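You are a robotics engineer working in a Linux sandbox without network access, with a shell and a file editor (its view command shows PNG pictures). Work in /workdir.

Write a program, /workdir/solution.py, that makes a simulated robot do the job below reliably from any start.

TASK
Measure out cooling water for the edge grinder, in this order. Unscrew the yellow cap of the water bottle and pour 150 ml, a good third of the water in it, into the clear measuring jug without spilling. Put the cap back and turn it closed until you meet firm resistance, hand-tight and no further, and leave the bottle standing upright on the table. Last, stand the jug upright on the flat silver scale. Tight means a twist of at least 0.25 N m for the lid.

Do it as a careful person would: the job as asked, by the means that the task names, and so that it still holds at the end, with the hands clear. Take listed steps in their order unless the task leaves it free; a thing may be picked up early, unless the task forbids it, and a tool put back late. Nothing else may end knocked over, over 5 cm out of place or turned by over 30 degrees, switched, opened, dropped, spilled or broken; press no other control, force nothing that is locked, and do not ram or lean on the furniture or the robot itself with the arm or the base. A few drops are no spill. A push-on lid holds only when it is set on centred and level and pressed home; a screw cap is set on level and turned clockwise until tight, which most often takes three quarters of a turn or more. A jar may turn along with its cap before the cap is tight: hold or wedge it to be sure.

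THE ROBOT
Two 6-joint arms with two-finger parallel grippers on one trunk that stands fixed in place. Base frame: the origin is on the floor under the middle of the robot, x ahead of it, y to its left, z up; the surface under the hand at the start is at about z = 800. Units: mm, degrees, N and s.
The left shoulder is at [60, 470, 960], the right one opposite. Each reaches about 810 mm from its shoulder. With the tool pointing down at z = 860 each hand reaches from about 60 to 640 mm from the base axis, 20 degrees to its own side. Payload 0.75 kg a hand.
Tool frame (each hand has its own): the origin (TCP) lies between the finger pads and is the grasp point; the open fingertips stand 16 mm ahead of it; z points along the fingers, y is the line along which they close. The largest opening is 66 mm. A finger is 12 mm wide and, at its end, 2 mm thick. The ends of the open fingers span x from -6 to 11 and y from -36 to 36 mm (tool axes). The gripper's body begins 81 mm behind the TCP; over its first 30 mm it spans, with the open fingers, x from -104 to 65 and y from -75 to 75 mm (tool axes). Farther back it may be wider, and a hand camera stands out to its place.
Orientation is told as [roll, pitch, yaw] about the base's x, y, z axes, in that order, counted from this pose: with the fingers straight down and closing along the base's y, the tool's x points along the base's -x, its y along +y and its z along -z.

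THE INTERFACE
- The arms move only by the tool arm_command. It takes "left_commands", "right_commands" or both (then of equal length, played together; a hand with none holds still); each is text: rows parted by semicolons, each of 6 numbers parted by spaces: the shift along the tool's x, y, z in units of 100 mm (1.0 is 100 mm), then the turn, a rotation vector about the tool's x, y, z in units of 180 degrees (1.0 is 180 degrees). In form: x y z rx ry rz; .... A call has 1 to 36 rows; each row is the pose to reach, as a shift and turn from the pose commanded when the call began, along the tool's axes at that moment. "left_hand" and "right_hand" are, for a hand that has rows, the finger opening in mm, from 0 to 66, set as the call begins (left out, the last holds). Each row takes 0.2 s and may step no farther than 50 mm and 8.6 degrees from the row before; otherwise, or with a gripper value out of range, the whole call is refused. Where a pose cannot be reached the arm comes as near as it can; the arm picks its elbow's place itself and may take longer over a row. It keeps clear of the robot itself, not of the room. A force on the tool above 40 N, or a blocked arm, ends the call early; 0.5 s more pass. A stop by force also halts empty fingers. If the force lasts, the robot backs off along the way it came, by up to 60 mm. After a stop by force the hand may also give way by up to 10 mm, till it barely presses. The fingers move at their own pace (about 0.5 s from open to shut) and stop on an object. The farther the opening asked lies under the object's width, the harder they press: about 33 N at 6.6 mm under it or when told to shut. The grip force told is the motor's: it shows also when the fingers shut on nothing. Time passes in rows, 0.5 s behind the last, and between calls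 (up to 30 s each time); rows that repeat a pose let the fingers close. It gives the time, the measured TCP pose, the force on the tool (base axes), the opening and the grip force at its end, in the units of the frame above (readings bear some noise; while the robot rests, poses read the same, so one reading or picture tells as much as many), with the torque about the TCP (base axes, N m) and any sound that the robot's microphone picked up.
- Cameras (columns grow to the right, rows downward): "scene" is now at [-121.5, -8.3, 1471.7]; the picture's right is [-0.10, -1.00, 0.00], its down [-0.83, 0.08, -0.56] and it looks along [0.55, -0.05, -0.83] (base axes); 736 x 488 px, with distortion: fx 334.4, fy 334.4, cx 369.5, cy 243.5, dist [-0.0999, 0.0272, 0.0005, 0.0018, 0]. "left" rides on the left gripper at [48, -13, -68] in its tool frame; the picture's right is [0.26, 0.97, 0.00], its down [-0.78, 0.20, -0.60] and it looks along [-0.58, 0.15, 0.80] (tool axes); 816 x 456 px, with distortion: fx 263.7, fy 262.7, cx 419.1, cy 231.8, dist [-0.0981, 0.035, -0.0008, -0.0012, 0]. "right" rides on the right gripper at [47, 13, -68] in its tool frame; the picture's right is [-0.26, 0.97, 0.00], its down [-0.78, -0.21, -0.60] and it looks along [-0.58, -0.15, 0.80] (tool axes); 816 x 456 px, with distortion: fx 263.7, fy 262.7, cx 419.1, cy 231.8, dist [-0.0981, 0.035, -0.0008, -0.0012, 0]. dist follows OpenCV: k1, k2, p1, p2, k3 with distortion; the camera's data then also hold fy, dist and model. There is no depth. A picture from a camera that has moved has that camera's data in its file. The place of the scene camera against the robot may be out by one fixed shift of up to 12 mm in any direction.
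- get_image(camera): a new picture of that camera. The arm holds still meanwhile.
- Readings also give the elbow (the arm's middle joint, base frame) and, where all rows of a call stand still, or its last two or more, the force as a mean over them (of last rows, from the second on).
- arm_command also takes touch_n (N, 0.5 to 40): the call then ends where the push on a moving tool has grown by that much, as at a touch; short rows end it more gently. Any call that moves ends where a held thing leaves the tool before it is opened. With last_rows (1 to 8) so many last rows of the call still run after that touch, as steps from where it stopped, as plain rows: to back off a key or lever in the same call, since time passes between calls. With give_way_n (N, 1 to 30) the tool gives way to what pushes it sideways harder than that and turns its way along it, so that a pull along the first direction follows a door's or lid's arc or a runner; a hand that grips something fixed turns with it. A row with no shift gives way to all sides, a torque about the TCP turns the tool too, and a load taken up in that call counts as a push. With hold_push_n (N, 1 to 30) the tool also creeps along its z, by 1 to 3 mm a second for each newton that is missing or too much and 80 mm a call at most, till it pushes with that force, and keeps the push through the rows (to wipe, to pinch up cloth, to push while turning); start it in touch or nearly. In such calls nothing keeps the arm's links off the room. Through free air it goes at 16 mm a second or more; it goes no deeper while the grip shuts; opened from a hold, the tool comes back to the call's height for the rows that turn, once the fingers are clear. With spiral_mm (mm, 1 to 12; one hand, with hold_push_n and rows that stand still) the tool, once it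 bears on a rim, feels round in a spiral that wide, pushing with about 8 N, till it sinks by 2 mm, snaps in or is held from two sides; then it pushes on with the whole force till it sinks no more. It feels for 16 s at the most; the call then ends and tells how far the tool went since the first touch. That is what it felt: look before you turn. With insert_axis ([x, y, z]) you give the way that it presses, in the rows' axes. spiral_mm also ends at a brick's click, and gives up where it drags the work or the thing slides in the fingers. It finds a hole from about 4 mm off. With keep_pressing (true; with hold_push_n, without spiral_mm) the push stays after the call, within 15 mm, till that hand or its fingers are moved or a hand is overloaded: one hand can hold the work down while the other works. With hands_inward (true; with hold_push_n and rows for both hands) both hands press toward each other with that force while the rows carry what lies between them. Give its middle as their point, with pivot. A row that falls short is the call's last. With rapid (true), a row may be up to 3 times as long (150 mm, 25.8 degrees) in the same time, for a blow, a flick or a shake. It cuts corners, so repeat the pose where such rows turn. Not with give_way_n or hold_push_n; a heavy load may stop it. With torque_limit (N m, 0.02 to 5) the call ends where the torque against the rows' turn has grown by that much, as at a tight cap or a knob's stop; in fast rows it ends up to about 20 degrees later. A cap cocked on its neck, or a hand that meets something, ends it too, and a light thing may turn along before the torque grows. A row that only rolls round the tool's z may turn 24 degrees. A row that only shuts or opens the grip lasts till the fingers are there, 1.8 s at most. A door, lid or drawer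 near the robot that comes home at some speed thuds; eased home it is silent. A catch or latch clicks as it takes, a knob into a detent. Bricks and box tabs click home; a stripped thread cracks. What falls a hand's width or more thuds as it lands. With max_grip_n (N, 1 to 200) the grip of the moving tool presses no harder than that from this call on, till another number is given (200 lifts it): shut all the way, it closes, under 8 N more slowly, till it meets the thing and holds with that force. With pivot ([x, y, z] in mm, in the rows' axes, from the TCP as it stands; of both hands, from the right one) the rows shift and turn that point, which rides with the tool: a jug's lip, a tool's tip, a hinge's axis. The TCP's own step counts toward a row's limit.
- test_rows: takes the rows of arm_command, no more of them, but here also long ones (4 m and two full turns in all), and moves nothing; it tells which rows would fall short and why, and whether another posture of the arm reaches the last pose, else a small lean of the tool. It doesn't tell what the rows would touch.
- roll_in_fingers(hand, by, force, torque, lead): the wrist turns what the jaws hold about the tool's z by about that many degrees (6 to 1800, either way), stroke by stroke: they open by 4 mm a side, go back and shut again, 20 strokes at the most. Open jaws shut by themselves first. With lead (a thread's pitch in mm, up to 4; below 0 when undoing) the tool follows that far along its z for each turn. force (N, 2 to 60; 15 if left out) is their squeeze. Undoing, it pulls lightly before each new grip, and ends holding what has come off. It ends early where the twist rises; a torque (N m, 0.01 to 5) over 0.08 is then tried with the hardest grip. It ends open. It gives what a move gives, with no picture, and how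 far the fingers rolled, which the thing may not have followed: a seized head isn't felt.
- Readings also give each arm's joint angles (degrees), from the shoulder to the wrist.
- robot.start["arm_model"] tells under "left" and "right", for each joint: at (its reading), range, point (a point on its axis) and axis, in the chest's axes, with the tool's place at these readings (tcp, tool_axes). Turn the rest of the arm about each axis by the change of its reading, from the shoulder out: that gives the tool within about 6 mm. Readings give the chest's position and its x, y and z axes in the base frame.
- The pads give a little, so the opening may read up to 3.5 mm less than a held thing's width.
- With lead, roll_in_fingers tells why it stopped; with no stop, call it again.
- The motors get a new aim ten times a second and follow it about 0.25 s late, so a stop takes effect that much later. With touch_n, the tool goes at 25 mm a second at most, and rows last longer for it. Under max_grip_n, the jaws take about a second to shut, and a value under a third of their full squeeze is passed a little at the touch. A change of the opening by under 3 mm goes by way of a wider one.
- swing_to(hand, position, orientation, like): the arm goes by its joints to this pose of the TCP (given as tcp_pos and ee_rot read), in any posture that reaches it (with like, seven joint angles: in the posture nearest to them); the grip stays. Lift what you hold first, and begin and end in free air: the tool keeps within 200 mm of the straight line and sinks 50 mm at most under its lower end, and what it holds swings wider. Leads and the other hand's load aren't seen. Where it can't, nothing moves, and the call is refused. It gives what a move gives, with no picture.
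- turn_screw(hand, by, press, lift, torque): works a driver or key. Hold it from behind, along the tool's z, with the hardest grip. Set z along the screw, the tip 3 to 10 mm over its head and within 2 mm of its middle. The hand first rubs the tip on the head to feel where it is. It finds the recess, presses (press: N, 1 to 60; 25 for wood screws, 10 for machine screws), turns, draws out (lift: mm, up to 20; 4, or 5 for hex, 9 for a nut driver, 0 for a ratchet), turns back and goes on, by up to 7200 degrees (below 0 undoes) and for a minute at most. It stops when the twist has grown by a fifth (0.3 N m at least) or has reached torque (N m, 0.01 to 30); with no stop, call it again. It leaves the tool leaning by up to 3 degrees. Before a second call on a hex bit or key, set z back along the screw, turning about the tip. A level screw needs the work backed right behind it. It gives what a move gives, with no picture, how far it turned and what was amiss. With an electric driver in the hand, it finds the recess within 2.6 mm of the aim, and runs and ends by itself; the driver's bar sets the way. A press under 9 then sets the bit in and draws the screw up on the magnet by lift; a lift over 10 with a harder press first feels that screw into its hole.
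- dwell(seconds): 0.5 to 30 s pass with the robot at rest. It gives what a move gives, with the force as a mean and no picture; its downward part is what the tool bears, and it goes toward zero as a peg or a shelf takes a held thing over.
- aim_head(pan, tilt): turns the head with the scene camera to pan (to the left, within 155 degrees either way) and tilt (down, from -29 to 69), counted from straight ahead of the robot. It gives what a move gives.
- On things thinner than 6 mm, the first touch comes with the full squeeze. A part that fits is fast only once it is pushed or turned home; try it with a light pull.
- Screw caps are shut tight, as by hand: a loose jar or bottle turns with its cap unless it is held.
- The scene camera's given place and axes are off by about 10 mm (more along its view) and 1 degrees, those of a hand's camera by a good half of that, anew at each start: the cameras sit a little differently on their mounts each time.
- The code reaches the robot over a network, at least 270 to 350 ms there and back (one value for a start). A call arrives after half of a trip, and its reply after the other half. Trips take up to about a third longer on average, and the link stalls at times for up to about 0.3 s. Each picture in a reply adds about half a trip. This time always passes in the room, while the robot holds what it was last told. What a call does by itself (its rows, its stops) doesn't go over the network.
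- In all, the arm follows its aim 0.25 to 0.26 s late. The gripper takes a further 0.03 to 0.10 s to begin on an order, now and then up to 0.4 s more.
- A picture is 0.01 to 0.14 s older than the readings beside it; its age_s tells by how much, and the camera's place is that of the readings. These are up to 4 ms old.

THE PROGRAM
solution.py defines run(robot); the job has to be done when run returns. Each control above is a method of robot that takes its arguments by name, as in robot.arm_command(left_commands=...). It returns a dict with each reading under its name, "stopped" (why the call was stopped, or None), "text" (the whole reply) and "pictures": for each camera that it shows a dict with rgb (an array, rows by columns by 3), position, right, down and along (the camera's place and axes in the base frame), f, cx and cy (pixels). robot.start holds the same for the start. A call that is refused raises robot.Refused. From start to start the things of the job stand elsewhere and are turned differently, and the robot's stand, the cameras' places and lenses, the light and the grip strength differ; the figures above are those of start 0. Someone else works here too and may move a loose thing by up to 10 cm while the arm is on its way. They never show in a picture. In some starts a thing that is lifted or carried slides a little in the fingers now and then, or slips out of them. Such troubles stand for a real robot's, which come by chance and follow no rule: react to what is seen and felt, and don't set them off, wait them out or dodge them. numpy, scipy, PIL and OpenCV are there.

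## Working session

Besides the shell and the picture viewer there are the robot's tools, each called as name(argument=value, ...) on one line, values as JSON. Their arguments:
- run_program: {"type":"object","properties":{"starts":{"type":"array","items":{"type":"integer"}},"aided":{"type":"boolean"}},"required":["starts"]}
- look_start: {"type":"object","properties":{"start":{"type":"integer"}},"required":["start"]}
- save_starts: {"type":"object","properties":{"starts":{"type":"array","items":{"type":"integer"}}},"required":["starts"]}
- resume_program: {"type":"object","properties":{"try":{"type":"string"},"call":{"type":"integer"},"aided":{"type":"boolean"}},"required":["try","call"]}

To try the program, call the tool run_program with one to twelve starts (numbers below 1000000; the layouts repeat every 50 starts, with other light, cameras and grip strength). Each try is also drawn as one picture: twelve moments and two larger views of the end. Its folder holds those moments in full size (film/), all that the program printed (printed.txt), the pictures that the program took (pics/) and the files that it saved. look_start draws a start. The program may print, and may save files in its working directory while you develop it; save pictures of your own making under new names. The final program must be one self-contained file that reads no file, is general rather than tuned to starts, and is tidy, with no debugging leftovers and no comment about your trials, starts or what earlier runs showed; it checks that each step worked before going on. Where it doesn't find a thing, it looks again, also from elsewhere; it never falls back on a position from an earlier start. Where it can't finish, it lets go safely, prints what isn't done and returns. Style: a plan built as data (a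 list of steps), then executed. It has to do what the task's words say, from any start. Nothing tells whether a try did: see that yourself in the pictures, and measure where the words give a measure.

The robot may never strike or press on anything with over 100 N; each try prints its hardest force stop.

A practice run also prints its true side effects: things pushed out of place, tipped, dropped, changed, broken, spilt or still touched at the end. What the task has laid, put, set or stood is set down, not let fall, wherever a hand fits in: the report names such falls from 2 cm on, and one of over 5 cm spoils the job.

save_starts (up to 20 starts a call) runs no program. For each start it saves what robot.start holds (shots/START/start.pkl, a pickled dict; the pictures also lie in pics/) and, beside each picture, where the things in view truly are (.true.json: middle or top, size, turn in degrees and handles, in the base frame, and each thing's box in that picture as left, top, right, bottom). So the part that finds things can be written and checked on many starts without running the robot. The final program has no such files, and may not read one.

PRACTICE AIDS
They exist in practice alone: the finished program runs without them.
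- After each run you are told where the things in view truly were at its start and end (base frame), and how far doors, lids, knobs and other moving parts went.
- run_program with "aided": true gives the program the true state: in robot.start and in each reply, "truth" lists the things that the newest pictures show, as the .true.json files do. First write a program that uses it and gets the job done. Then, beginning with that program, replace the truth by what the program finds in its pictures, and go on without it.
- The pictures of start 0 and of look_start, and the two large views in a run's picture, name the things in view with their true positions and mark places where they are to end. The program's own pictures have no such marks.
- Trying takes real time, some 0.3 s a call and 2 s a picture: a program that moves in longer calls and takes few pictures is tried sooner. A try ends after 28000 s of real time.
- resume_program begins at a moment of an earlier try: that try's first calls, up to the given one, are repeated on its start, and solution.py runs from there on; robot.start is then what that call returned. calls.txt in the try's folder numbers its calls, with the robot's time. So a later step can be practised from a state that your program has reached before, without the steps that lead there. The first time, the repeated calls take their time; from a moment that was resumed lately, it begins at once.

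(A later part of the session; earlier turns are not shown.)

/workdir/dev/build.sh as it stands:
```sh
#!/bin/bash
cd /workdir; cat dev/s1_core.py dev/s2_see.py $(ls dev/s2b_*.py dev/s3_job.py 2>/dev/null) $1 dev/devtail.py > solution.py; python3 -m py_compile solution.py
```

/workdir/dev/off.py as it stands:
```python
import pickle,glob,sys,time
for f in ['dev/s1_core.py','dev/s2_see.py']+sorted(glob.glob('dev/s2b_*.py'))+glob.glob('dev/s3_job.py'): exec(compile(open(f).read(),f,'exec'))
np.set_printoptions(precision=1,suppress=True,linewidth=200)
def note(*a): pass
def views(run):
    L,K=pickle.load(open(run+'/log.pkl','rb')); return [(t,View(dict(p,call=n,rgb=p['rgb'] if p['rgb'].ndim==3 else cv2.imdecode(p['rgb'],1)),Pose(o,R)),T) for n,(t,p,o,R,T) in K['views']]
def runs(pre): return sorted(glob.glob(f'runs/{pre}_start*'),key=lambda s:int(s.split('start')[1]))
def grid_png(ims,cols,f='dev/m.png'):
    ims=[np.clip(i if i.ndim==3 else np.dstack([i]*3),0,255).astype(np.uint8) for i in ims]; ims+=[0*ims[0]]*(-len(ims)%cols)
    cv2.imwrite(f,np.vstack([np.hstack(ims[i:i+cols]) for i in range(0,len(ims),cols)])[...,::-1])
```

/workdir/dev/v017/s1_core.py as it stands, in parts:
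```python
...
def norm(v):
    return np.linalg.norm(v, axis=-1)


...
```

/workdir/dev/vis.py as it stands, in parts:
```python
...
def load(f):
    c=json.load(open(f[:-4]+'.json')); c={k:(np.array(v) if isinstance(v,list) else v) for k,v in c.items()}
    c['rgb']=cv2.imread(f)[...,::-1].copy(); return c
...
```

```bash
cd /workdir && cat dev/t33.py; cat dev/resume.py; awk 'f||/screw the cap back/{f=1;print}' runs/018_start23/n.txt | grep -v "twist" | cut -c1-220 | head -150
```

```text
exec(open('dev/off.py').read())
def pick(run,calls,cam=None): return [v for t,v,T in views('runs/'+run) if v.picture['call'] in calls and cam in(None,t)]
def fit(im): 
    o=np.zeros((488,816,3),np.uint8); o[:im.shape[0],:im.shape[1]]=im; return o
if __name__=='__main__':
    ims=[]
    for a in sys.argv[1:]:
        r,c=a.split(':'); ims+=[fit(v.rgb) for v in pick(r,[int(x) for x in c.split(',')])]
    grid_png(ims,2)
# usage: resume.py RUN step [upto] [extra.py] -> builds solution.py, prints the call number to resume at
import pickle,sys,base64,os
run,step=sys.argv[1:3]; upto=sys.argv[3] if len(sys.argv)>3 and sys.argv[3]!='-' else None
L,K=pickle.load(open(f'runs/{run}/log.pkl','rb')); base=len([l for l in open(f'runs/{run}/calls.txt') if l[0].isdigit()])-len(L)
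n,d=[(n,d) for n,(s,d) in K['job'] if s==step][0]
open('dev/_r.py','w').write(f"\nFROM={step!r}; UPTO={upto!r}; RESUME=[{base64.b64encode(d)!r}]\n"+(open(sys.argv[4]).read() if len(sys.argv)>4 else ''))
os.system('dev/build.sh dev/_r.py'); print('resume',run,'call',n+base)
[96 237] == screw the cap back on
[98 237]   jug at [0.  0.3 0. ] 75.0 score 5.93
[98 237] carry 1001.85 57.19 0
[100 243]   label [-1.7  1.5 -0.  -0.  -1.2  0. ] share 0.92 1.51 [-10.4   2.3   4.4   0.   -9.    0. ]
[100 243] station left [ 254.1 -161.8  985. ] err [-2.   1.7 -2.5] [ 0.4 -0.1 -0.2] q [ 73.  36.  92.  -0. -37.   0.] F [-4.6 10.6 -5.8] [-0.42, -0.1, 0.07] w 56.6 32.3
[100 243]   TRUE water bottle [256.0, -155.0, 999.0] 176.0 0 [892.0, 1106.0]
[102 249]   yellow 2 [ 255.  -160.   896.8] moved [-0.2 -1.2 -0. ] share 0.79
[102 249] neck shift [0.3 0.9 0.9] [0.3 0.9 0.9] axis [-0.4  0.8 57.3]
[104 256]   yellow 2 [ 257.  -160.1  898.7] moved [1.2 0.6 0.2] share 0.75
[104 256] neck shift [1.5 1.5 1. ] [0.9 1.2 0.9] axis [-0.5  1.  57.3]
[106 259]   yellow 3 [  1.5   0.3 217. ] moved [ 0.6 -0.   4.8] share 0.83
[107 262] above [-0.3  0.4 14.9]
[108 262]   TRUE water bottle [257.0, -156.0, 1004.0] 176.0 0 [897.0, 1111.0]
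[108 262]   TRUE lid [256.0, -156.0, 1123.0] 145.0 1 [1116.0, 1129.0]
[109 266] on [-0.8 -0.5  8.9]
[109 266]  right [ 252.4 -158.4 1124.4] err [-1.1 -1.1  7.9] [ 1.4 -0.9 -0.1] q [  59.    2.   75.   -1.  102. -164.] F [1.1 2.2 5.3] [0.13, -0.16, 0.0] w 29.8 33.6
[109 266]  left [ 255.5 -163.   989. ] err [-0.6  0.5  1.5] [ 0.1 -0.  -0.2] q [ 73.  36.  91.  -0. -37.   0.] F [ 0.9 -1.8 -4.1] [0.17, 0.06, 0.04] w 56.4 31.8
[110 266]   TRUE water bottle [257.0, -156.0, 1003.0] 176.0 0 [896.0, 1109.0]
[110 266]   TRUE lid [255.0, -157.0, 1116.0] 145.0 1 [1109.0, 1123.0]
[112 269]   yellow 3 [  1.3   0.3 217.1] moved [-0.1 -0.   0.2] share 0.83
[117 278] above [ 1.1 -1.9 14.4]
[118 278]   TRUE water bottle [257.0, -156.0, 1004.0] 176.0 0 [898.0, 1111.0]
[118 278]   TRUE lid [258.0, -158.0, 1123.0] 146.0 1 [1116.0, 1130.0]
[119 282] on [ 1.7 -0.4  9. ]
[119 282]  right [ 255.5 -158.1 1125. ] err [-0.6 -0.8  8.6] [ 1.4 -0.9  0.1] q [  58.    3.   75.   -1.  102. -164.] F [ 4.4  5.2 13.9] [-0.27, 0.29, 0.03] w 29.8 33.2
[119 282]  left [ 256.3 -162.7  989.3] err [0.2 0.8 1.8] [ 0.1 -0.2 -0.2] q [ 73.  36.  91.  -0. -37.   0.] F [-0.8  0.  -5. ] [-0.25, -0.11, 0.0] w 56.6 32.1
[120 282]   TRUE water bottle [257.0, -156.0, 1003.0] 176.0 0 [896.0, 1110.0]
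[120 282]   TRUE lid [258.0, -157.0, 1116.0] 146.0 1 [1109.0, 1123.0]
[122 285]   yellow 3 [  1.4   0.4 217.1] moved [ 0.1  0.1 -0. ] share 0.81
[126 292] above [-2.6 -0.1 14.4]
[127 292]   TRUE water bottle [257.0, -156.0, 1004.0] 176.0 0 [897.0, 1111.0]
[127 292]   TRUE lid [254.0, -155.0, 1123.0] 146.0 1 [1116.0, 1129.0]
[128 297] on [-2.4 -1.   9. ]
[128 297]  right [ 251.1 -158.3 1124.5] err [-0.8 -1.2  8.2] [ 1.5 -1.1  0.2] q [  59.    2.   75.   -1.  102. -164.] F [1.1 3.5 9.8] [-0.08, 0.01, -0.04] w 29.8 33.0
[128 297]  left [ 255.9 -162.6  988.9] err [-0.2  0.9  1.4] [-0.  -0.1 -0.2] q [ 73.  35.  91.  -0. -37.   0.] F [ 0.1 -1.2 -4.4] [0.07, 0.03, -0.01] w 56.4 31.8
[129 297]   TRUE water bottle [257.0, -156.0, 1003.0] 176.0 0 [896.0, 1109.0]
[129 297]   TRUE lid [254.0, -157.0, 1116.0] 146.0 1 [1109.0, 1123.0]
[131 300]   yellow 3 [  1.3   0.4 217.1] moved [-0.1  0.   0.1] share 0.83
[136 309] above [ 0.2  1.6 13. ]
[137 309]   TRUE water bottle [257.0, -156.0, 1005.0] 176.0 0 [898.0, 1111.0]
[137 309]   TRUE lid [257.0, -154.0, 1121.0] 146.0 1 [1114.0, 1128.0]
[138 313] on [1.4 2.1 9.2]
[138 313]  right [ 254.6 -155.6 1124.8] err [-0.6 -0.9  8.5] [ 1.2 -0.8  0.2] q [  59.    3.   74.   -1.  103. -164.] F [-3.  -5.3 -0.4] [0.27, -0.18, 0.04] w 29.8 33.1
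[138 313]  left [ 255.9 -162.8  988.9] err [-0.2  0.7  1.4] [ 0.1 -0.3 -0.3] q [ 73.  35.  91.  -1. -37.   0.] F [ 0.5 -0.7 -3.4] [0.29, 0.03, 0.02] w 56.4 32.2
[139 313]   TRUE water bottle [257.0, -156.0, 1003.0] 176.0 0 [896.0, 1110.0]
[139 313]   TRUE lid [257.0, -154.0, 1116.0] 146.0 1 [1109.0, 1123.0]
[141 316]   yellow 3 [  1.4   0.4 217.1] moved [ 0.  -0.  -0.1] share 0.77
[146 325] above [-1.7 -2.5 14.4]
[147 325]   TRUE water bottle [257.0, -156.0, 1005.0] 176.0 0 [898.0, 1112.0]
[147 325]   TRUE lid [255.0, -159.0, 1123.0] 146.0 1 [1116.0, 1130.0]
[148 329] on [-1.2 -2.3  9.1]
[148 329]  right [ 252.  -159.8 1125.2] err [-1.1 -1.2  8.5] [ 1.3 -0.8  0.2] q [  59.    2.   75.   -1.  102. -164.] F [1.7 2.  8.8] [0.01, 0.03, -0.01] w 29.8 32.9
[148 329]  left [ 255.7 -162.8  989.5] err [-0.4  0.7  2. ] [ 0.  -0.2 -0.3] q [ 73.  35.  91.  -1. -37.   0.] F [-1.7  4.6 -4.6] [-0.24, -0.14, 0.0] w 56.4 32.5
[149 329]   TRUE water bottle [257.0, -156.0, 1003.0] 176.0 0 [897.0, 1110.0]
[149 329]   TRUE lid [255.0, -159.0, 1116.0] 146.0 1 [1109.0, 1123.0]
[151 332]   yellow 3 [  1.3   0.4 217.2] moved [-0.1  0.   0.1] share 0.81
[154 338] above [-1.3  2.5 14.3]
[155 338]   TRUE water bottle [257.0, -156.0, 1005.0] 176.0 0 [898.0, 1112.0]
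[155 338]   TRUE lid [255.0, -154.0, 1123.0] 146.0 1 [1116.0, 1130.0]
[156 342] on [-1.5  1.1  8.8]
[156 342]  right [ 251.5 -157.1 1125.3] err [-1.1 -1.8  8.3] [ 1.5 -0.9  0.2] q [  59.    2.   75.   -1.  102. -164.] F [ 0.9 -0.3  5.3] [-0.03, 0.04, -0.01] w 29.8 32.4
[156 342]  left [ 255.5 -163.3  989.8] err [-0.6  0.2  2.3] [ 0.1 -0.2 -0.2] q [ 73.  36.  91.  -0. -37.   0.] F [-0.5  0.4 -3.2] [0.23, 0.02, -0.02] w 56.4 31.6
[157 342]   TRUE water bottle [257.0, -157.0, 1004.0] 176.0 0 [897.0, 1110.0]
[157 342]   TRUE lid [254.0, -156.0, 1117.0] 146.0 1 [1110.0, 1123.0]
[159 345]   yellow 3 [  1.3   0.3 217.1] moved [-0.  -0.1 -0. ] share 0.83
[164 354] above [ 0.4 -1.8 15.1]
[165 354]   TRUE water bottle [257.0, -157.0, 1005.0] 176.0 0 [899.0, 1112.0]
[165 354]   TRUE lid [257.0, -158.0, 1124.0] 146.0 1 [1117.0, 1131.0]
[166 358] on [ 0.1 -2.9  9.1]
[166 358]  right [ 253.5 -160.9 1125.8] err [-1.1 -1.5  8.4] [ 1.5 -1.  -0.1] q [  58.    2.   75.   -1.  102. -164.] F [ 0.  -0.7  5.2] [-0.01, 0.01, 0.01] w 29.8 33.1
[166 358]  left [ 256.  -163.2  990. ] err [-0.1  0.3  2.5] [ 0.  -0.3 -0.2] q [ 73.  36.  91.  -0. -37.   0.] F [-0.2  0.8 -3.6] [0.05, -0.02, 0.01] w 56.4 32.3
[167 358]   TRUE water bottle [257.0, -156.0, 1004.0] 176.0 0 [897.0, 1111.0]
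[167 358]   TRUE lid [256.0, -160.0, 1117.0] 146.0 1 [1110.0, 1124.0]
[168 362] TROUBLE the cap does not go onto the neck
[171 362]   TRUE water bottle [257.0, -156.0, 1004.0] 176.0 0 [898.0, 1111.0]
[171 362]   TRUE lid [257.0, -158.0, 1127.0] 145.0 1 [1120.0, 1134.0]
[171 362]   TRUE measuring jug [352.0, 106.0, 872.0] 125.0 0 [800.0, 945.0]
[174 378] == screw the cap back on
[176 378]   jug at [0.  0.6 0. ] 123.0 score 7.91
[176 378] carry 987.55 85.04 0
[178 382]   label [-1.7  1.5 -0.   0.  -1.7 -0. ] share 0.92 1.41 [-10.5   2.3   3.5   0.   -3.    0. ]
[178 382] station left [ 255.8 -163.3  986.4] err [-0.1 -0.5  0.2] [ 0.   0.  -0.3] q [ 73.  35.  91.  -1. -35.   1.] F [-0.9  3.5 -7.6] [-0.36, -0.21, -0.05] w 56.4 31.8
[178 382]   TRUE water bottle [257.0, -157.0, 1000.0] 176.0 1 [893.0, 1107.0]
[180 387]   yellow 2 [ 255.8 -160.2  896.7] moved [-0.2 -0.1 -0.7] share 0.77
[180 387] neck shift [0.7 1.1 0.2] [0.6 1.1 0.9] axis [-0.1  0.4 57.3]
[182 394]   yellow 2 [ 256.6 -160.8  898.2] moved [ 0.7 -0.1 -0.5] share 0.77
[182 394] neck shift [1.3 1.  0.4] [1.  1.  0.9] axis [-0.2  0.5 57.3]
[184 397]   yellow 3 [  1.4   0.4 217. ] moved [ 0.1  0.  -0.1] share 0.88
[187 404] above [ 0.  -0.  15.1]
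[188 404]   TRUE water bottle [257.0, -157.0, 1004.0] 176.0 1 [897.0, 1111.0]
[188 404]   TRUE lid [257.0, -157.0, 1122.0] 145.0 0 [1116.0, 1129.0]
[189 408] on [0.8 0.9 2.7]
[189 408]  right [ 253.9 -158.9 1119.1] err [-0.1  0.4  3. ] [ 0.5 -0.2  0.1] q [  58.    3.   76.   -0.  102. -164.] F [4.4 7.6 7.7] [-0.22, 0.03, -0.03] w 29.8 32.9
[189 408]  left [ 255.4 -163.7  989.7] err [-0.5 -0.8  3.5] [ 0.  -0.4 -0. ] q [ 73.  35.  91.   0. -35.  -1.] F [ 1.3 -2.2 -4.1] [0.17, -0.1, -0.08] w 56.4 31.8
[190 408]   TRUE water bottle [257.0, -157.0, 1004.0] 176.0 0 [897.0, 1110.0]
[190 408]   TRUE lid [256.0, -157.0, 1110.0] 146.0 0 [1103.0, 1117.0]
[204 439]   yellow 5 [ 255.9 -160.2  898. ] moved [ 1.   0.8 -1.8] share 1.0
[204 439]   TRUE water bottle [255.0, -157.0, 1004.0] 176.0 0 [898.0, 1111.0]
[204 439]   TRUE lid [255.0, -157.0, 1108.0] -119.0 0 [1101.0, 1114.0]
[205 444] == stand the bottle on the table
[206 444]   label [-0.7  1.4 -0.6  0.  -1.3 -0.2] share 0.91 1.52 [-2.   2.3 -0.1  0.  -3.   0. ]
[208 444]   jug at [0.  0.6 0. ] 123.0 score 9.34
[208 444] carry 1061.26 24.21 0
[211 459]   label [-0.   1.5 -0.9  0.  -0.8 -0.4] share 0.87 1.52 [-10.    2.3   3.5   0.   -3.    0. ]
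[213 466] down left [527.9 232.4 893.5] err [ 1.3 -1.6  5.6] [-0.1 -1.3 -0. ] q [ 38.  36. 121.  33. -71. -13.] F [ 0.1 -2.8 -0.8] [-0.08, -0.26, 0.23] w 56.4 31.1
[214 466]   TRUE water bottle [522.0, 238.0, 906.0] -119.0 0 [800.0, 1013.0]
[218 480]   yellow 5 [525.5 234.4 800. ] moved [-0.6 -1.1 -0. ] share 1.0
[218 480]   TRUE water bottle [522.0, 238.0, 906.0] -119.0 0 [800.0, 1013.0]
[218 480]   TRUE lid [522.0, 238.0, 1010.0] -53.0 0 [1004.0, 1017.0]
[218 480] == see that the water is in the jug
[220 480]   jug at [0.  0.6 0. ] 123.0 score 8.9
[222 480]   water 36 61.9
[222 480] == stand the jug on the scale
[224 480]   jug at [-0.6 -0.3  0. ] 126.0 score 8.59
[225 480]   scale 0.71 0.62
[225 480]   yellow 5 [525.5 234.4 800. ] moved [-0.7 -0.9 -0. ] share 1.0
[225 480] leg ('right', 60, 1, 36, 0, array([ 406.1, -144.3,  818. ]))
[230 494]   jug at [-0.3 -0.3  0. ] 54.0 score 5.84
[232 503] pinch right [306.4  91.  923.7] err [ 0.1 -0.2 -1.6] [ 0.   0.1 -0.6] q [ 61.  39.  63.  21.  54. -51.] F [ 7.  11.6  1.4] [-0.25, 0.16, 0.12] w 3.1 32.6
[233 503]   TRUE measuring jug [353.0, 113.0, 874.0] 134.0 3 [797.0, 951.0]
[234 507] lifted right [305.3  91.4 968.4] err [-1.   0.3 -2.9] [ 0.2  0.2 -0.2] q [ 61.  37.  57.  19.  61. -48.] F [10.3 15.6  1. ] [-0.29, 0.37, 0.18] w 3.1 33.5
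[235 513] over right [ 363.2 -104.1  969. ] err [ 0.3 -1.6 -2.3] [ 0.   0.1 -0.4] q [ 53.   7. 104.  -9.  39.   9.] F [ 1.  -1.  -7.2] [0.38, 0.08, -0.01] w 3.1 33.2
[236 513]   TRUE measuring jug [407.0, -128.0, 917.0] 79.0 3 [840.0, 994.0]
[238 519] down right [ 363.2 -102.2  944. ] err [0.3 0.3 5.7] [ 0.7 -0.4 -0.4] q [ 53.   9. 107. -11.  34.  11.] F [-0.3 -0.4  0.3] [0.24, -0.18, 0.01] w 3.1 32.9
[239 519]   TRUE measuring jug [407.0, -126.0, 892.0] 79.0 2 [815.0, 969.0]
[246 536]   jug [ 405.5 -144.   963.3] 78.0 score 14.31
[247 540]   TRUE measuring jug [409.0, -128.0, 890.0] 79.0 0 [818.0, 963.0]
```

```bash
cd /workdir; for r in runs/01[5-8]_*; do echo -n "$(basename $r): "; grep -E "\] (above|on) \[" $r/n.txt | sed -E 's/^\[[0-9 ]+\] //; s/above //; s/^on /->/' | tr -s ' ' | tr '\n' ' ' | cut -c1-300; echo; done
```

```text
015_start0: [ 0.1 -0.6 14.5] ->[ 0.1 -0.3 3.2] 

015_start11: [ 0.1 -0.5 14.6] ->[ 0.2 -0.5 3.1] 

015_start16: [ 0.1 -0. 12.7] ->[0.4 0. 2.6] 

015_start18: [-0.1 0. 14.9] ->[0.4 0.2 2.9] 

015_start3: [ 0.6 -0.2 14.8] ->[ 1. -0.8 3.9] 

016_start1: 
016_start12: [ 0.2 -0.3 16.6] ->[-0.3 -0. 1. ] 

016_start13: [ 0.3 -0.3 15.7] ->[-0.6 -1. 5.5] 

016_start17: 
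016_start19: [ 0.2 0.1 15.3] ->[0.1 0.5 2.3] 

016_start2: 
016_start4: 
016_start8: 
017_start1: [ 0.4 0.6 14.7] ->[ 0.7 -0.5 5.3] 

017_start15: [ 0.2 -0.6 13.3] ->[0.7 0.1 1.9] 

017_start17: [ 0.1 0.3 15.2] ->[0.5 1.2 2.3] 

017_start2: [-0.1 0. 14.3] ->[-0.1 -0.4 3.1] 

017_start4: [-0.2 0.3 15.3] ->[0.5 1. 5.4] 

017_start8: [ 0.4 0.3 14.7] ->[0.6 0.3 2.8] 

018_start20: [ 0.2 -0.2 14.6] ->[-0.2 -0.8 4. ] 

018_start21: [ 0.7 -0.5 13.9] ->[ 0.1 -0.3 3.1] 

018_start22: [-0.2 0.1 15.1] ->[ 0. -0.5 3.8] 

018_start23: [-0.3 0.4 14.9] ->[-0.8 -0.5 8.9] [ 1.1 -1.9 14.4] ->[ 1.7 -0.4 9. ] [-2.6 -0.1 14.4] ->[-2.4 -1. 9. ] [ 0.2 1.6 13. ] ->[1.4 2.1 9.2] [-1.7 -2.5 14.4] ->[-1.2 -2.3 9.1] [-1.3 2.5 14.3] ->[-1.5 1.1 8.8] [ 0.4 -1.8 15.1] ->[ 0.1 -2.9 9.1] [ 0. -0. 15.1] ->[0.8 0.9 2.7] 

018_start24: [-0. 0.3 14.5] ->[0.3 0.2 8.2] [ 2.4 0.1 14.5] ->[ 2.3 -0.2 11.1] [-2.2 0.1 13.7] ->[-2.7 -1.9 11.2] [ 1.4 1.7 14.5] ->[0.7 0.9 9.6] [-1.3 -1.6 15.2] ->[-1.6 -1.7 11.4] [-1.1 2.7 15. ] ->[-0.6 0.1 5. ] 

018_start25: [ 0.4 0.1 14.9] ->[ 0.2 -0.5 8.2] [ 2.5 0.6 13. ] ->[ 2.3 -0.8 10.3] [-2. -1.3 13.4] ->[-2.4 -1.6 10.4] [ 0.9 2.3 14.7] ->[0.5 0.5 4.2] 

018_start26: [-0.1 0.7 14.5] ->[0.1 0.1 1.1] 

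018_start27: [-0.3 0.7 15. ] ->[0.2 0.2 4.7] 
```

```bash
cd /workdir && cat dev/off.py | head -30; cat > dev/t50.py <<'E'
import pickle,sys,numpy as np,glob
np.set_printoptions(precision=1,suppress=True,linewidth=200)
for r in sorted(glob.glob('runs/01[2-8]_*')):
    try: L,K=pickle.load(open(r+'/log.pkl','rb'))
    except Exception as e: continue
    for i,l in enumerate(L):
        if l['stopped'] and 'force' in l['stopped']:
            a='left' if 'left' in l['stopped'] else 'right'
            print(r,i+1,l['name'],l['stopped'][:40])
            for k in (i-1,i,i+1):
                s=L[k]['state']; print('   ',s['clock'],s[a+'_tcp_pos'],s[a+'_joint angles'],s[a+'_contact_force'])
            if l['name']=='arm_command':
                rows=np.array([[float(x) for x in t.split()] for t in l['kw'][a+'_commands'].split(';')])*[100,100,100,180,180,180]
                print(rows[:5])
E
python3 dev/t50.py
```

```text
import pickle,glob,sys,time
for f in ['dev/s1_core.py','dev/s2_see.py']+sorted(glob.glob('dev/s2b_*.py'))+glob.glob('dev/s3_job.py'): exec(compile(open(f).read(),f,'exec'))
np.set_printoptions(precision=1,suppress=True,linewidth=200)
def note(*a): pass
def views(run):
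    L,K=pickle.load(open(run+'/log.pkl','rb')); return [(t,View(dict(p,call=n,rgb=p['rgb'] if p['rgb'].ndim==3 else cv2.imdecode(p['rgb'],1)),Pose(o,R)),T) for n,(t,p,o,R,T) in K['views']]
def runs(pre): return sorted(glob.glob(f'runs/{pre}_start*'),key=lambda s:int(s.split('start')[1]))
def grid_png(ims,cols,f='dev/m.png'):
    ims=[np.clip(i if i.ndim==3 else np.dstack([i]*3),0,255).astype(np.uint8) for i in ims]; ims+=[0*ims[0]]*(-len(ims)%cols)
    cv2.imwrite(f,np.vstack([np.hstack(ims[i:i+cols]) for i in range(0,len(ims),cols)])[...,::-1])
runs/012_start16 34 arm_command stopped in row 4 (right hand): the force
    75.3 [444.7, -36.0, 1061.9] [49.7, 40.0, 0.0, 30.4, -3.7, 92.5, 26.3] [13.6, 15.8, 8.8]
    76.9 [445.4, -33.8, 1056.7] [49.7, 39.8, 0.0, 31.8, -3.5, 91.0, 26.3] [-19.6, -24.5, -14.0]
    76.9 [445.4, -33.8, 1056.7] [49.7, 39.8, 0.0, 31.8, -3.5, 91.0, 26.3] [-19.6, -24.5, -14.0]
[[-1.4 -1.1 -4.2 -0.5 -0.9  0.3]
 [-1.3 -1.1  2.  -0.5 -0.9  0.3]
 [-1.3 -1.1  8.3 -0.5 -0.9  0.3]
 [ 0.5 -1.2 24.4 -0.  -0.1  0.2]
 [ 3.9 -1.8 47.   0.7  1.3  0.1]]
runs/013_start16 97 arm_command stopped in row 16 (left hand): the force
    223.2 [303.3, -232.2, 1034.3] [76.8, 48.7, 0.0, 56.1, 59.4, -26.4, -56.1] [-3.7, 16.5, -2.6]
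    228.7 [316.6, -224.0, 1010.1] [75.1, 48.7, 0.0, 59.6, 54.2, -25.4, -23.0] [0.7, 0.5, -1.0]
    228.7 [316.6, -224.0, 1010.1] [75.1, 48.7, 0.0, 59.6, 54.2, -25.4, -23.0] [0.7, 0.5, -1.0]
[[-14.6   3.1  -2.5   0.1  -0.4  -2.8]
 [-15.2   5.3  -2.4  -0.2  -1.   -4.1]
 [-14.8   6.2  -2.4  -0.1  -1.   -6.1]
 [-13.9   7.1  -2.4  -0.1  -1.   -8. ]
 [-13.2   8.   -2.4   0.   -0.9  -9.9]]
runs/016_start12 99 arm_command stopped in row 19 (right hand): the forc
    241.1 [279.7, -388.8, 1187.5] [17.9, -36.1, 0.0, 100.9, 2.8, 88.0, -1.7] [-0.2, -0.1, -0.7]
    247.4 [286.9, -99.0, 1189.7] [57.4, 26.0, 0.0, 25.9, 3.1, 124.1, -0.3] [5.2, 8.9, 10.0]
    248.6 [286.1, -98.7, 1187.3] [57.5, 26.0, 0.0, 26.3, 2.9, 124.2, -0.3] [6.7, 8.7, 6.3]
[[-16.9  10.8  -1.   -1.2   2.1  -2.1]
 [-31.3  22.4  -2.1  -2.3   3.7  -4.2]
 [-44.8  35.   -2.2  -3.4   5.3  -6.4]
 [-57.3  48.6  -1.4  -4.4   7.   -8.7]
 [-68.7  63.2   0.3  -5.3   8.6 -10.9]]
runs/016_start4 84 arm_command stopped in row 3 (left hand): the force 
    212.9 [326.6, 92.9, 921.5] [54.1, 38.1, 0.0, 134.4, -1.4, -99.9, 1.3] [1.2, -2.6, 23.3]
    214.2 [326.7, 92.3, 921.5] [54.1, 38.3, 0.0, 134.2, -1.4, -99.9, 1.4] [1.8, -2.5, -1.2]
    214.2 [326.7, 92.3, 921.5] [54.1, 38.3, 0.0, 134.2, -1.4, -99.9, 1.4] [1.8, -2.5, -1.2]
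[[11.3  0.2 -2.8 -0.   1.2 -0. ]
 [12.9  0.2 -3.2 -0.   1.2 -0. ]
 [14.6  0.3 -3.6 -0.   1.2 -0. ]
 [14.6  0.3 -3.6 -0.   1.2 -0. ]
 [14.6  0.3 -3.6 -0.   1.2 -0. ]]
runs/018_start22 156 arm_command stopped in row 4 (left hand): the force 
    376.9 [666.8, 104.8, 974.6] [33.3, 46.3, 0.0, 47.7, -13.1, 37.2, 27.2] [8.0, -5.3, -3.1]
    378.4 [654.6, 96.2, 964.2] [34.7, 45.8, 0.0, 50.2, -14.9, 36.9, 28.6] [-20.5, 14.4, -6.3]
    378.4 [654.6, 96.2, 964.2] [34.7, 45.8, 0.0, 50.2, -14.9, 36.9, 28.6] [-20.5, 14.4, -6.3]
[[ -6.8 -11.6 -14.2   0.8  -1.2   0.1]
 [ -2.5 -20.  -17.    1.1  -1.1   0.3]
 [  1.7 -28.4 -19.8   1.4  -1.    0.4]
 [  5.9 -36.8 -22.6   1.7  -0.9   0.6]
 [ 10.1 -45.2 -25.4   2.   -0.8   0.8]]
runs/018_start22 188 arm_command stopped in row 3 (left hand): the force 
    447.4 [669.6, 105.2, 976.1] [33.1, 47.1, 0.0, 46.0, -12.9, 38.4, 27.0] [16.8, -13.1, 0.1]
    448.8 [660.5, 99.7, 959.9] [34.2, 46.9, 0.0, 48.7, -14.7, 37.5, 28.7] [-20.4, 13.5, -6.6]
    448.8 [660.5, 99.7, 959.9] [34.2, 46.9, 0.0, 48.7, -14.7, 37.5, 28.7] [-20.4, 13.5, -6.6]
[[ -6.8 -11.8 -14.4   0.8  -1.2   0.1]
 [ -2.4 -20.3 -17.2   1.1  -1.1   0.3]
 [  1.9 -28.9 -20.1   1.4  -1.    0.5]
 [  6.3 -37.4 -23.1   1.8  -0.9   0.6]
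 [ 10.6 -45.9 -26.    2.1  -0.8   0.8]]
runs/018_start26 155 arm_command stopped in row 3 (right hand): the force
    357.4 [473.9, 70.6, 971.4] [54.4, 44.7, 0.0, 46.7, -8.3, 49.1, -1.9] [10.2, 13.9, 0.4]
    358.8 [470.3, 60.5, 959.3] [54.1, 42.9, 0.0, 51.7, -8.5, 47.4, -0.6] [-19.0, -25.9, -7.9]
    358.8 [470.3, 60.5, 959.3] [54.1, 42.9, 0.0, 51.7, -8.5, 47.4, -0.6] [-19.0, -25.9, -7.9]
[[ -0.4  -6.5 -17.2   0.5  -1.2   0.5]
 [  7.6  -8.6 -22.4   0.7  -1.1   0.7]
 [ 15.6 -10.8 -27.5   0.9  -1.    1. ]
 [ 23.6 -12.9 -32.7   1.2  -0.9   1.2]
 [ 31.6 -15.1 -37.8   1.4  -0.8   1.5]]
```

```bash
cd /workdir && cat dev/lay.py; cat dev/t48.py; cat > dev/t51.py <<'E'
import pickle,glob,json,numpy as np
out={}
for s in range(20):
    for f in glob.glob(f'shots/{s}/pics/*.true.json'):
        d=json.load(open(f)); d=d if isinstance(d,list) else d.get('things',d)
        for t in d:
            out.setdefault(s,{})[t['name']]=t
for s in range(20,28):
    L,K=pickle.load(open(f'runs/018_start{s}/log.pkl','rb'))
    for l in L[:25]:
        for t in l['truth']: out.setdefault(s,{}).setdefault(t['name'],t)
for s,T in out.items():
    j=T['measuring jug']; y=np.radians(j['yaw']); ax=np.array(j['centre'][:2])-15.5*np.array([np.cos(y),np.sin(y)])
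    b=T['water bottle']['centre'][:2]
    sc=[t for n,t in T.items() if 'scale' in n][0]
    print(s,'jug',ax.round(),round(j['yaw']),'dL %d dR %d'%(np.linalg.norm(ax-[60,470]),np.linalg.norm(ax-[60,-470])),'bottle',b,'dL %d'%np.linalg.norm(np.array(b)-[60,470]),'scale',sc['centre'][:2],'rel',(ax-sc['centre'][:2]).round(),(np.array(b)-sc['centre'][:2]).round())
E
python3 dev/t51.py
```

```text
import json,glob,numpy as np
LAY={}
for s in range(50):
    T={}
    for f in glob.glob(f'shots/{s}/pics/*.true.json'):
        j=json.load(open(f))
        for t in (j if isinstance(j,list) else j['things']): T[t['name']]=t
    if T:
        J=T['measuring jug']; y=np.radians(J['yaw']); sc=[t for n,t in T.items() if 'scale' in n and 'button' not in n][0]
        LAY[s]=dict(bottle=np.array(T['water bottle']['centre'][:2]),jug=(np.array(J['centre'][:2])-15.5*np.array([np.cos(y),np.sin(y)])).round(),yaw=J['yaw'],scale=np.array(sc.get('centre',sc.get('top'))[:2]),syaw=sc.get('yaw'))
if __name__=='__main__':
    for s,l in LAY.items(): print(s,*l.values())
exec(open('dev/t29.py').read().split('def test')[0])
def test(a):
    x,y,yaw,sc=a
    gl=np.array([[sc[0]+235+x,sc[1]+506+y,TABLE+z,16] for x in range(-45,46,15) for y in range(-45,46,15) for z in(60,115,165)],float)
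    job=Job(R); job.scale=Pose([*sc,818]); job.jug=Pose([x,y,800],about_z(yaw)); job.stand=Pose([300,250,800]); job.glass=gl
    J=placed(JUG_BALLS,job.jug)
    if gap(J,gl)<15 or norm((abs(np.array([x,y])-sc)-[110,85]).clip(0))<60: return ' '
    F=np.array([[x,y,800.] for x in np.arange(sc[0]-160,800,36) for y in np.arange(-400,sc[1]+570,36)]); job.felt=F[(cdist(F[:,:2],gl[:,:2]).min(1)>50)]
    for a in job.arms: put(a,RESTS[a.name],55)
    l=plan_legs(job,bottle=None); return '#' if not l else '2' if len(l)>1 else (str.upper if l[0].dbg[1]<40 else str)(l[0].arm.name[0])
if __name__=='__main__':
    P=Pool(2); sc=np.array([float(v) for v in sys.argv[1:3]]); Y=range(280,-121,-50); print('    ',*['%4d'%y for y in Y])
    for x in range(700,299,-50): print(x,'',*[''.join(P.map(test,[(x,y,w,sc) for w in(10,100,190,280)])) for y in Y],flush=True)Traceback (most recent call last):
  File "/workdir/dev/t51.py", line 16, in <module>
    print(s,'jug',ax.round(),round(j['yaw']),'dL %d dR %d'%(np.linalg.norm(ax-[60,470]),np.linalg.norm(ax-[60,-470])),'bottle',b,'dL %d'%np.linalg.norm(np.array(b)-[60,470]),'scale',sc['centre'][:2],'rel',(ax-sc['centre'][:2]).round(),(np.array(b)-sc['centre'][:2]).round())
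                                                                                                                                                                                      ~~^^^^^^^^^^
KeyError: 'centre'
```

```bash
cd /workdir && sed -i "s/if 'scale' in n\]\[0\]/if 'scale' in n and 'button' not in n][0]; sc['centre']=sc.get('centre',sc.get('top'))/" dev/t51.py && python3 dev/t51.py; cat dev/t29.py
```

```text
0 jug [460. -30.] 0 dL 640 dR 594 bottle [448.0, 159.0] dL 497 scale [408.0, -190.0] rel [ 52. 160.] [ 40. 349.]
1 jug [597. 109.] -26 dL 647 dR 789 bottle [362.0, 245.0] dL 376 scale [458.0, -90.0] rel [139. 199.] [-96. 335.]
2 jug [520. 196.] 144 dL 535 dR 809 bottle [331.0, 135.0] dL 430 scale [408.0, -90.0] rel [112. 286.] [-77. 225.]
3 jug [506.  67.] -61 dL 601 dR 698 bottle [347.0, 116.0] dL 455 scale [408.0, -190.0] rel [ 98. 257.] [-61. 306.]
4 jug [565. 101.] 84 dL 626 dR 762 bottle [435.0, 17.0] dL 588 scale [408.0, -140.0] rel [157. 241.] [ 27. 157.]
5 jug [508. -16.] -1 dL 660 dR 637 bottle [386.0, 106.0] dL 488 scale [408.0, -190.0] rel [100. 174.] [-22. 296.]
6 jug [498. -63.] -5 dL 689 dR 597 bottle [393.0, 96.0] dL 500 scale [408.0, -240.0] rel [ 90. 177.] [-15. 336.]
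7 jug [429.  41.] -179 dL 565 dR 630 bottle [427.0, 190.0] dL 461 scale [458.0, -140.0] rel [-29. 181.] [-31. 330.]
8 jug [577.  75.] -19 dL 650 dR 751 bottle [426.0, 183.0] dL 465 scale [408.0, -140.0] rel [169. 215.] [ 18. 323.]
9 jug [460.  20.] 0 dL 601 dR 632 bottle [505.0, 205.0] dL 517 scale [408.0, -140.0] rel [ 52. 160.] [ 97. 345.]
10 jug [581. 101.] -16 dL 638 dR 773 bottle [343.0, 173.0] dL 410 scale [408.0, -90.0] rel [173. 191.] [-65. 263.]
11 jug [548.  23.] -21 dL 661 dR 693 bottle [322.0, 18.0] dL 522 scale [408.0, -190.0] rel [140. 213.] [-86. 208.]
12 jug [445.  90.] 176 dL 541 dR 679 bottle [400.0, 242.0] dL 409 scale [408.0, -90.0] rel [ 37. 180.] [ -8. 332.]
13 jug [573.  24.] -179 dL 679 dR 712 bottle [436.0, 160.0] dL 487 scale [458.0, -140.0] rel [115. 164.] [-22. 300.]
14 jug [460.  20.] 0 dL 601 dR 632 bottle [494.0, 195.0] dL 513 scale [408.0, -140.0] rel [ 52. 160.] [ 86. 335.]
15 jug [555. 104.] 41 dL 615 dR 758 bottle [499.0, 280.0] dL 478 scale [408.0, -90.0] rel [147. 194.] [ 91. 370.]
16 jug [444.  25.] 4 dL 587 dR 626 bottle [479.0, 151.0] dL 526 scale [408.0, -140.0] rel [ 36. 165.] [ 71. 291.]
17 jug [520.  53.] -4 dL 620 dR 696 bottle [358.0, 74.0] dL 495 scale [408.0, -140.0] rel [112. 193.] [-50. 214.]
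18 jug [345. 114.] -172 dL 456 dR 650 bottle [332.0, 252.0] dL 348 scale [408.0, -140.0] rel [-63. 254.] [-76. 392.]
19 jug [526. 134.] 82 dL 574 dR 762 bottle [398.0, 252.0] dL 402 scale [408.0, -90.0] rel [118. 224.] [-10. 342.]
20 jug [529.  67.] -13 dL 617 dR 713 bottle [357.0, 77.0] dL 492 scale [408.0, -190.0] rel [121. 257.] [-51. 267.]
21 jug [608.  89.] 170 dL 667 dR 783 bottle [364.0, 122.0] dL 462 scale [458.0, -140.0] rel [150. 229.] [-94. 262.]
22 jug [634.  61.] 158 dL 705 dR 782 bottle [386.0, 46.0] dL 534 scale [458.0, -140.0] rel [176. 201.] [-72. 186.]
23 jug [361.  93.] 125 dL 482 dR 638 bottle [520.0, 239.0] dL 514 scale [408.0, -140.0] rel [-47. 233.] [112. 379.]
24 jug [419.  48.] 160 dL 553 dR 629 bottle [537.0, 196.0] dL 550 scale [458.0, -190.0] rel [-39. 238.] [ 79. 386.]
25 jug [460.  20.] 0 dL 601 dR 632 bottle [318.0, 191.0] dL 380 scale [408.0, -140.0] rel [ 52. 160.] [-90. 331.]
26 jug [510.  20.] 0 dL 636 dR 664 bottle [530.0, 209.0] dL 537 scale [458.0, -140.0] rel [ 52. 160.] [ 72. 349.]
27 jug [460. -30.] 0 dL 640 dR 594 bottle [511.0, 158.0] dL 548 scale [408.0, -190.0] rel [ 52. 160.] [103. 348.]
exec(open('dev/off.py').read()); exec(open('dev/lay.py').read().split('if __name__')[0])
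from multiprocessing import Pool
st=pickle.load(open('shots/0/start.pkl','rb'))
class R: start=st
def put(arm,pose,w):
    q=arm.solve(pose); arm.goal=q; arm.readings.update({arm.name+'_joint angles':np.insert(q,2,0),arm.name+'_tcp_pos':pose.p,arm.name+'_gripper_width':w})
def test(a):
    s,seed=a; l=dict(LAY[s]); rg=np.random.default_rng(seed*100+s); sc=l['scale']-[18,0]
    gl=np.array([[sc[0]+235+x,sc[1]+506+y,TABLE+z,16] for x in range(-45,46,15) for y in range(-45,46,15) for z in(60,115,165)],float)
    while seed:
        m=dict(l); k='jug' if seed%2 else 'bottle'; m[k]=l[k]+toward(rg.uniform(0,360))[:2]*rg.uniform(40,100); m['yaw']=l['yaw'] if seed<3 else rg.uniform(-180,180)
        J=placed(JUG_BALLS,Pose([*m['jug'],800],about_z(m['yaw']))); B=placed(BOTTLE_BALLS,Pose([*m['bottle'],800]))
        if gap(J,B)>25 and gap(J,gl)>20 and gap(B,gl)>20 and norm((abs(m['jug']-sc)-[110,85]).clip(0))>65 and norm((abs(m['bottle']-sc)-[110,85]).clip(0))>45 and m[k][0]>sc[0]-130: l=m; break
    job=Job(R); job.scale=Pose([*sc,818]); job.jug=Pose([*l['jug'],800],about_z(l['yaw'])); job.stand=Pose([*l['bottle'],800]); job.glass=gl
    F=np.array([[x,y,800.] for x in np.arange(sc[0]-160,800,36) for y in np.arange(-400,sc[1]+570,36)]); job.felt=F[(cdist(F[:,:2],gl[:,:2]).min(1)>50)&(norm(F-job.stand.p)>60)]
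    for a in job.arms: put(a,RESTS[a.name],55)
    t=time.time(); b,sp=best_side(job,job.stand.p); o=[s,seed,'side %.0f/%.0f'%(wrapped(heading_of(b.R[:,0])-heading_of(b.p-job.left.shoulder)),sp)]
    job.bottle_hold=BOTTLE_GRASP.inverse(); job.hold_was_seen=True; N=[]
    globals()['note']=lambda *a: N.append(a); globals()['tell']=globals()['truth']=lambda *a:0; globals()['note_hold']=lambda j:0
    def fj(ps,grip=None): put(job.left,job.left.forward(ps[-1]),55)
    job.left.follow_joints=fj; put(job.left,b.shifted(100*UP)@BOTTLE_GRASP,55)
    try:
        present_bottle(job); o.append(job.bottle.p.round()); w=pouring_way(job); o.append(N[-1][1:2]+(round(N[-1][2]),)); carry_bottle(job,w(0)); present_bottle(job)
        p=place_for_bottle(job); carry_bottle(job,p.shifted(25*UP)); o.append('moved %.0f/%.0f'%(norm(p.p-job.stand.p),best_side(job,p.p)[1])); job.stand=p
    except Trouble as e: o.append(str(e))
    o.append('carry '+' '.join('%.0f/%.0f/%d'%n[1:] for n in N if n[0]=='carry'))
    job.bottle_hold=None; o+=[l.dbg[:5]+(int(norm(l.dbg[5]-job.scale@PAN)),) for l in plan_legs(job)] or ['NOLEG']
    return ' '.join(map(str,o))+' %.0fs'%(time.time()-t)
if __name__=='__main__':
    for r in Pool(2).imap(test,[(s,int(k)) for k in sys.argv[1:] for s in LAY]): print(r)
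```

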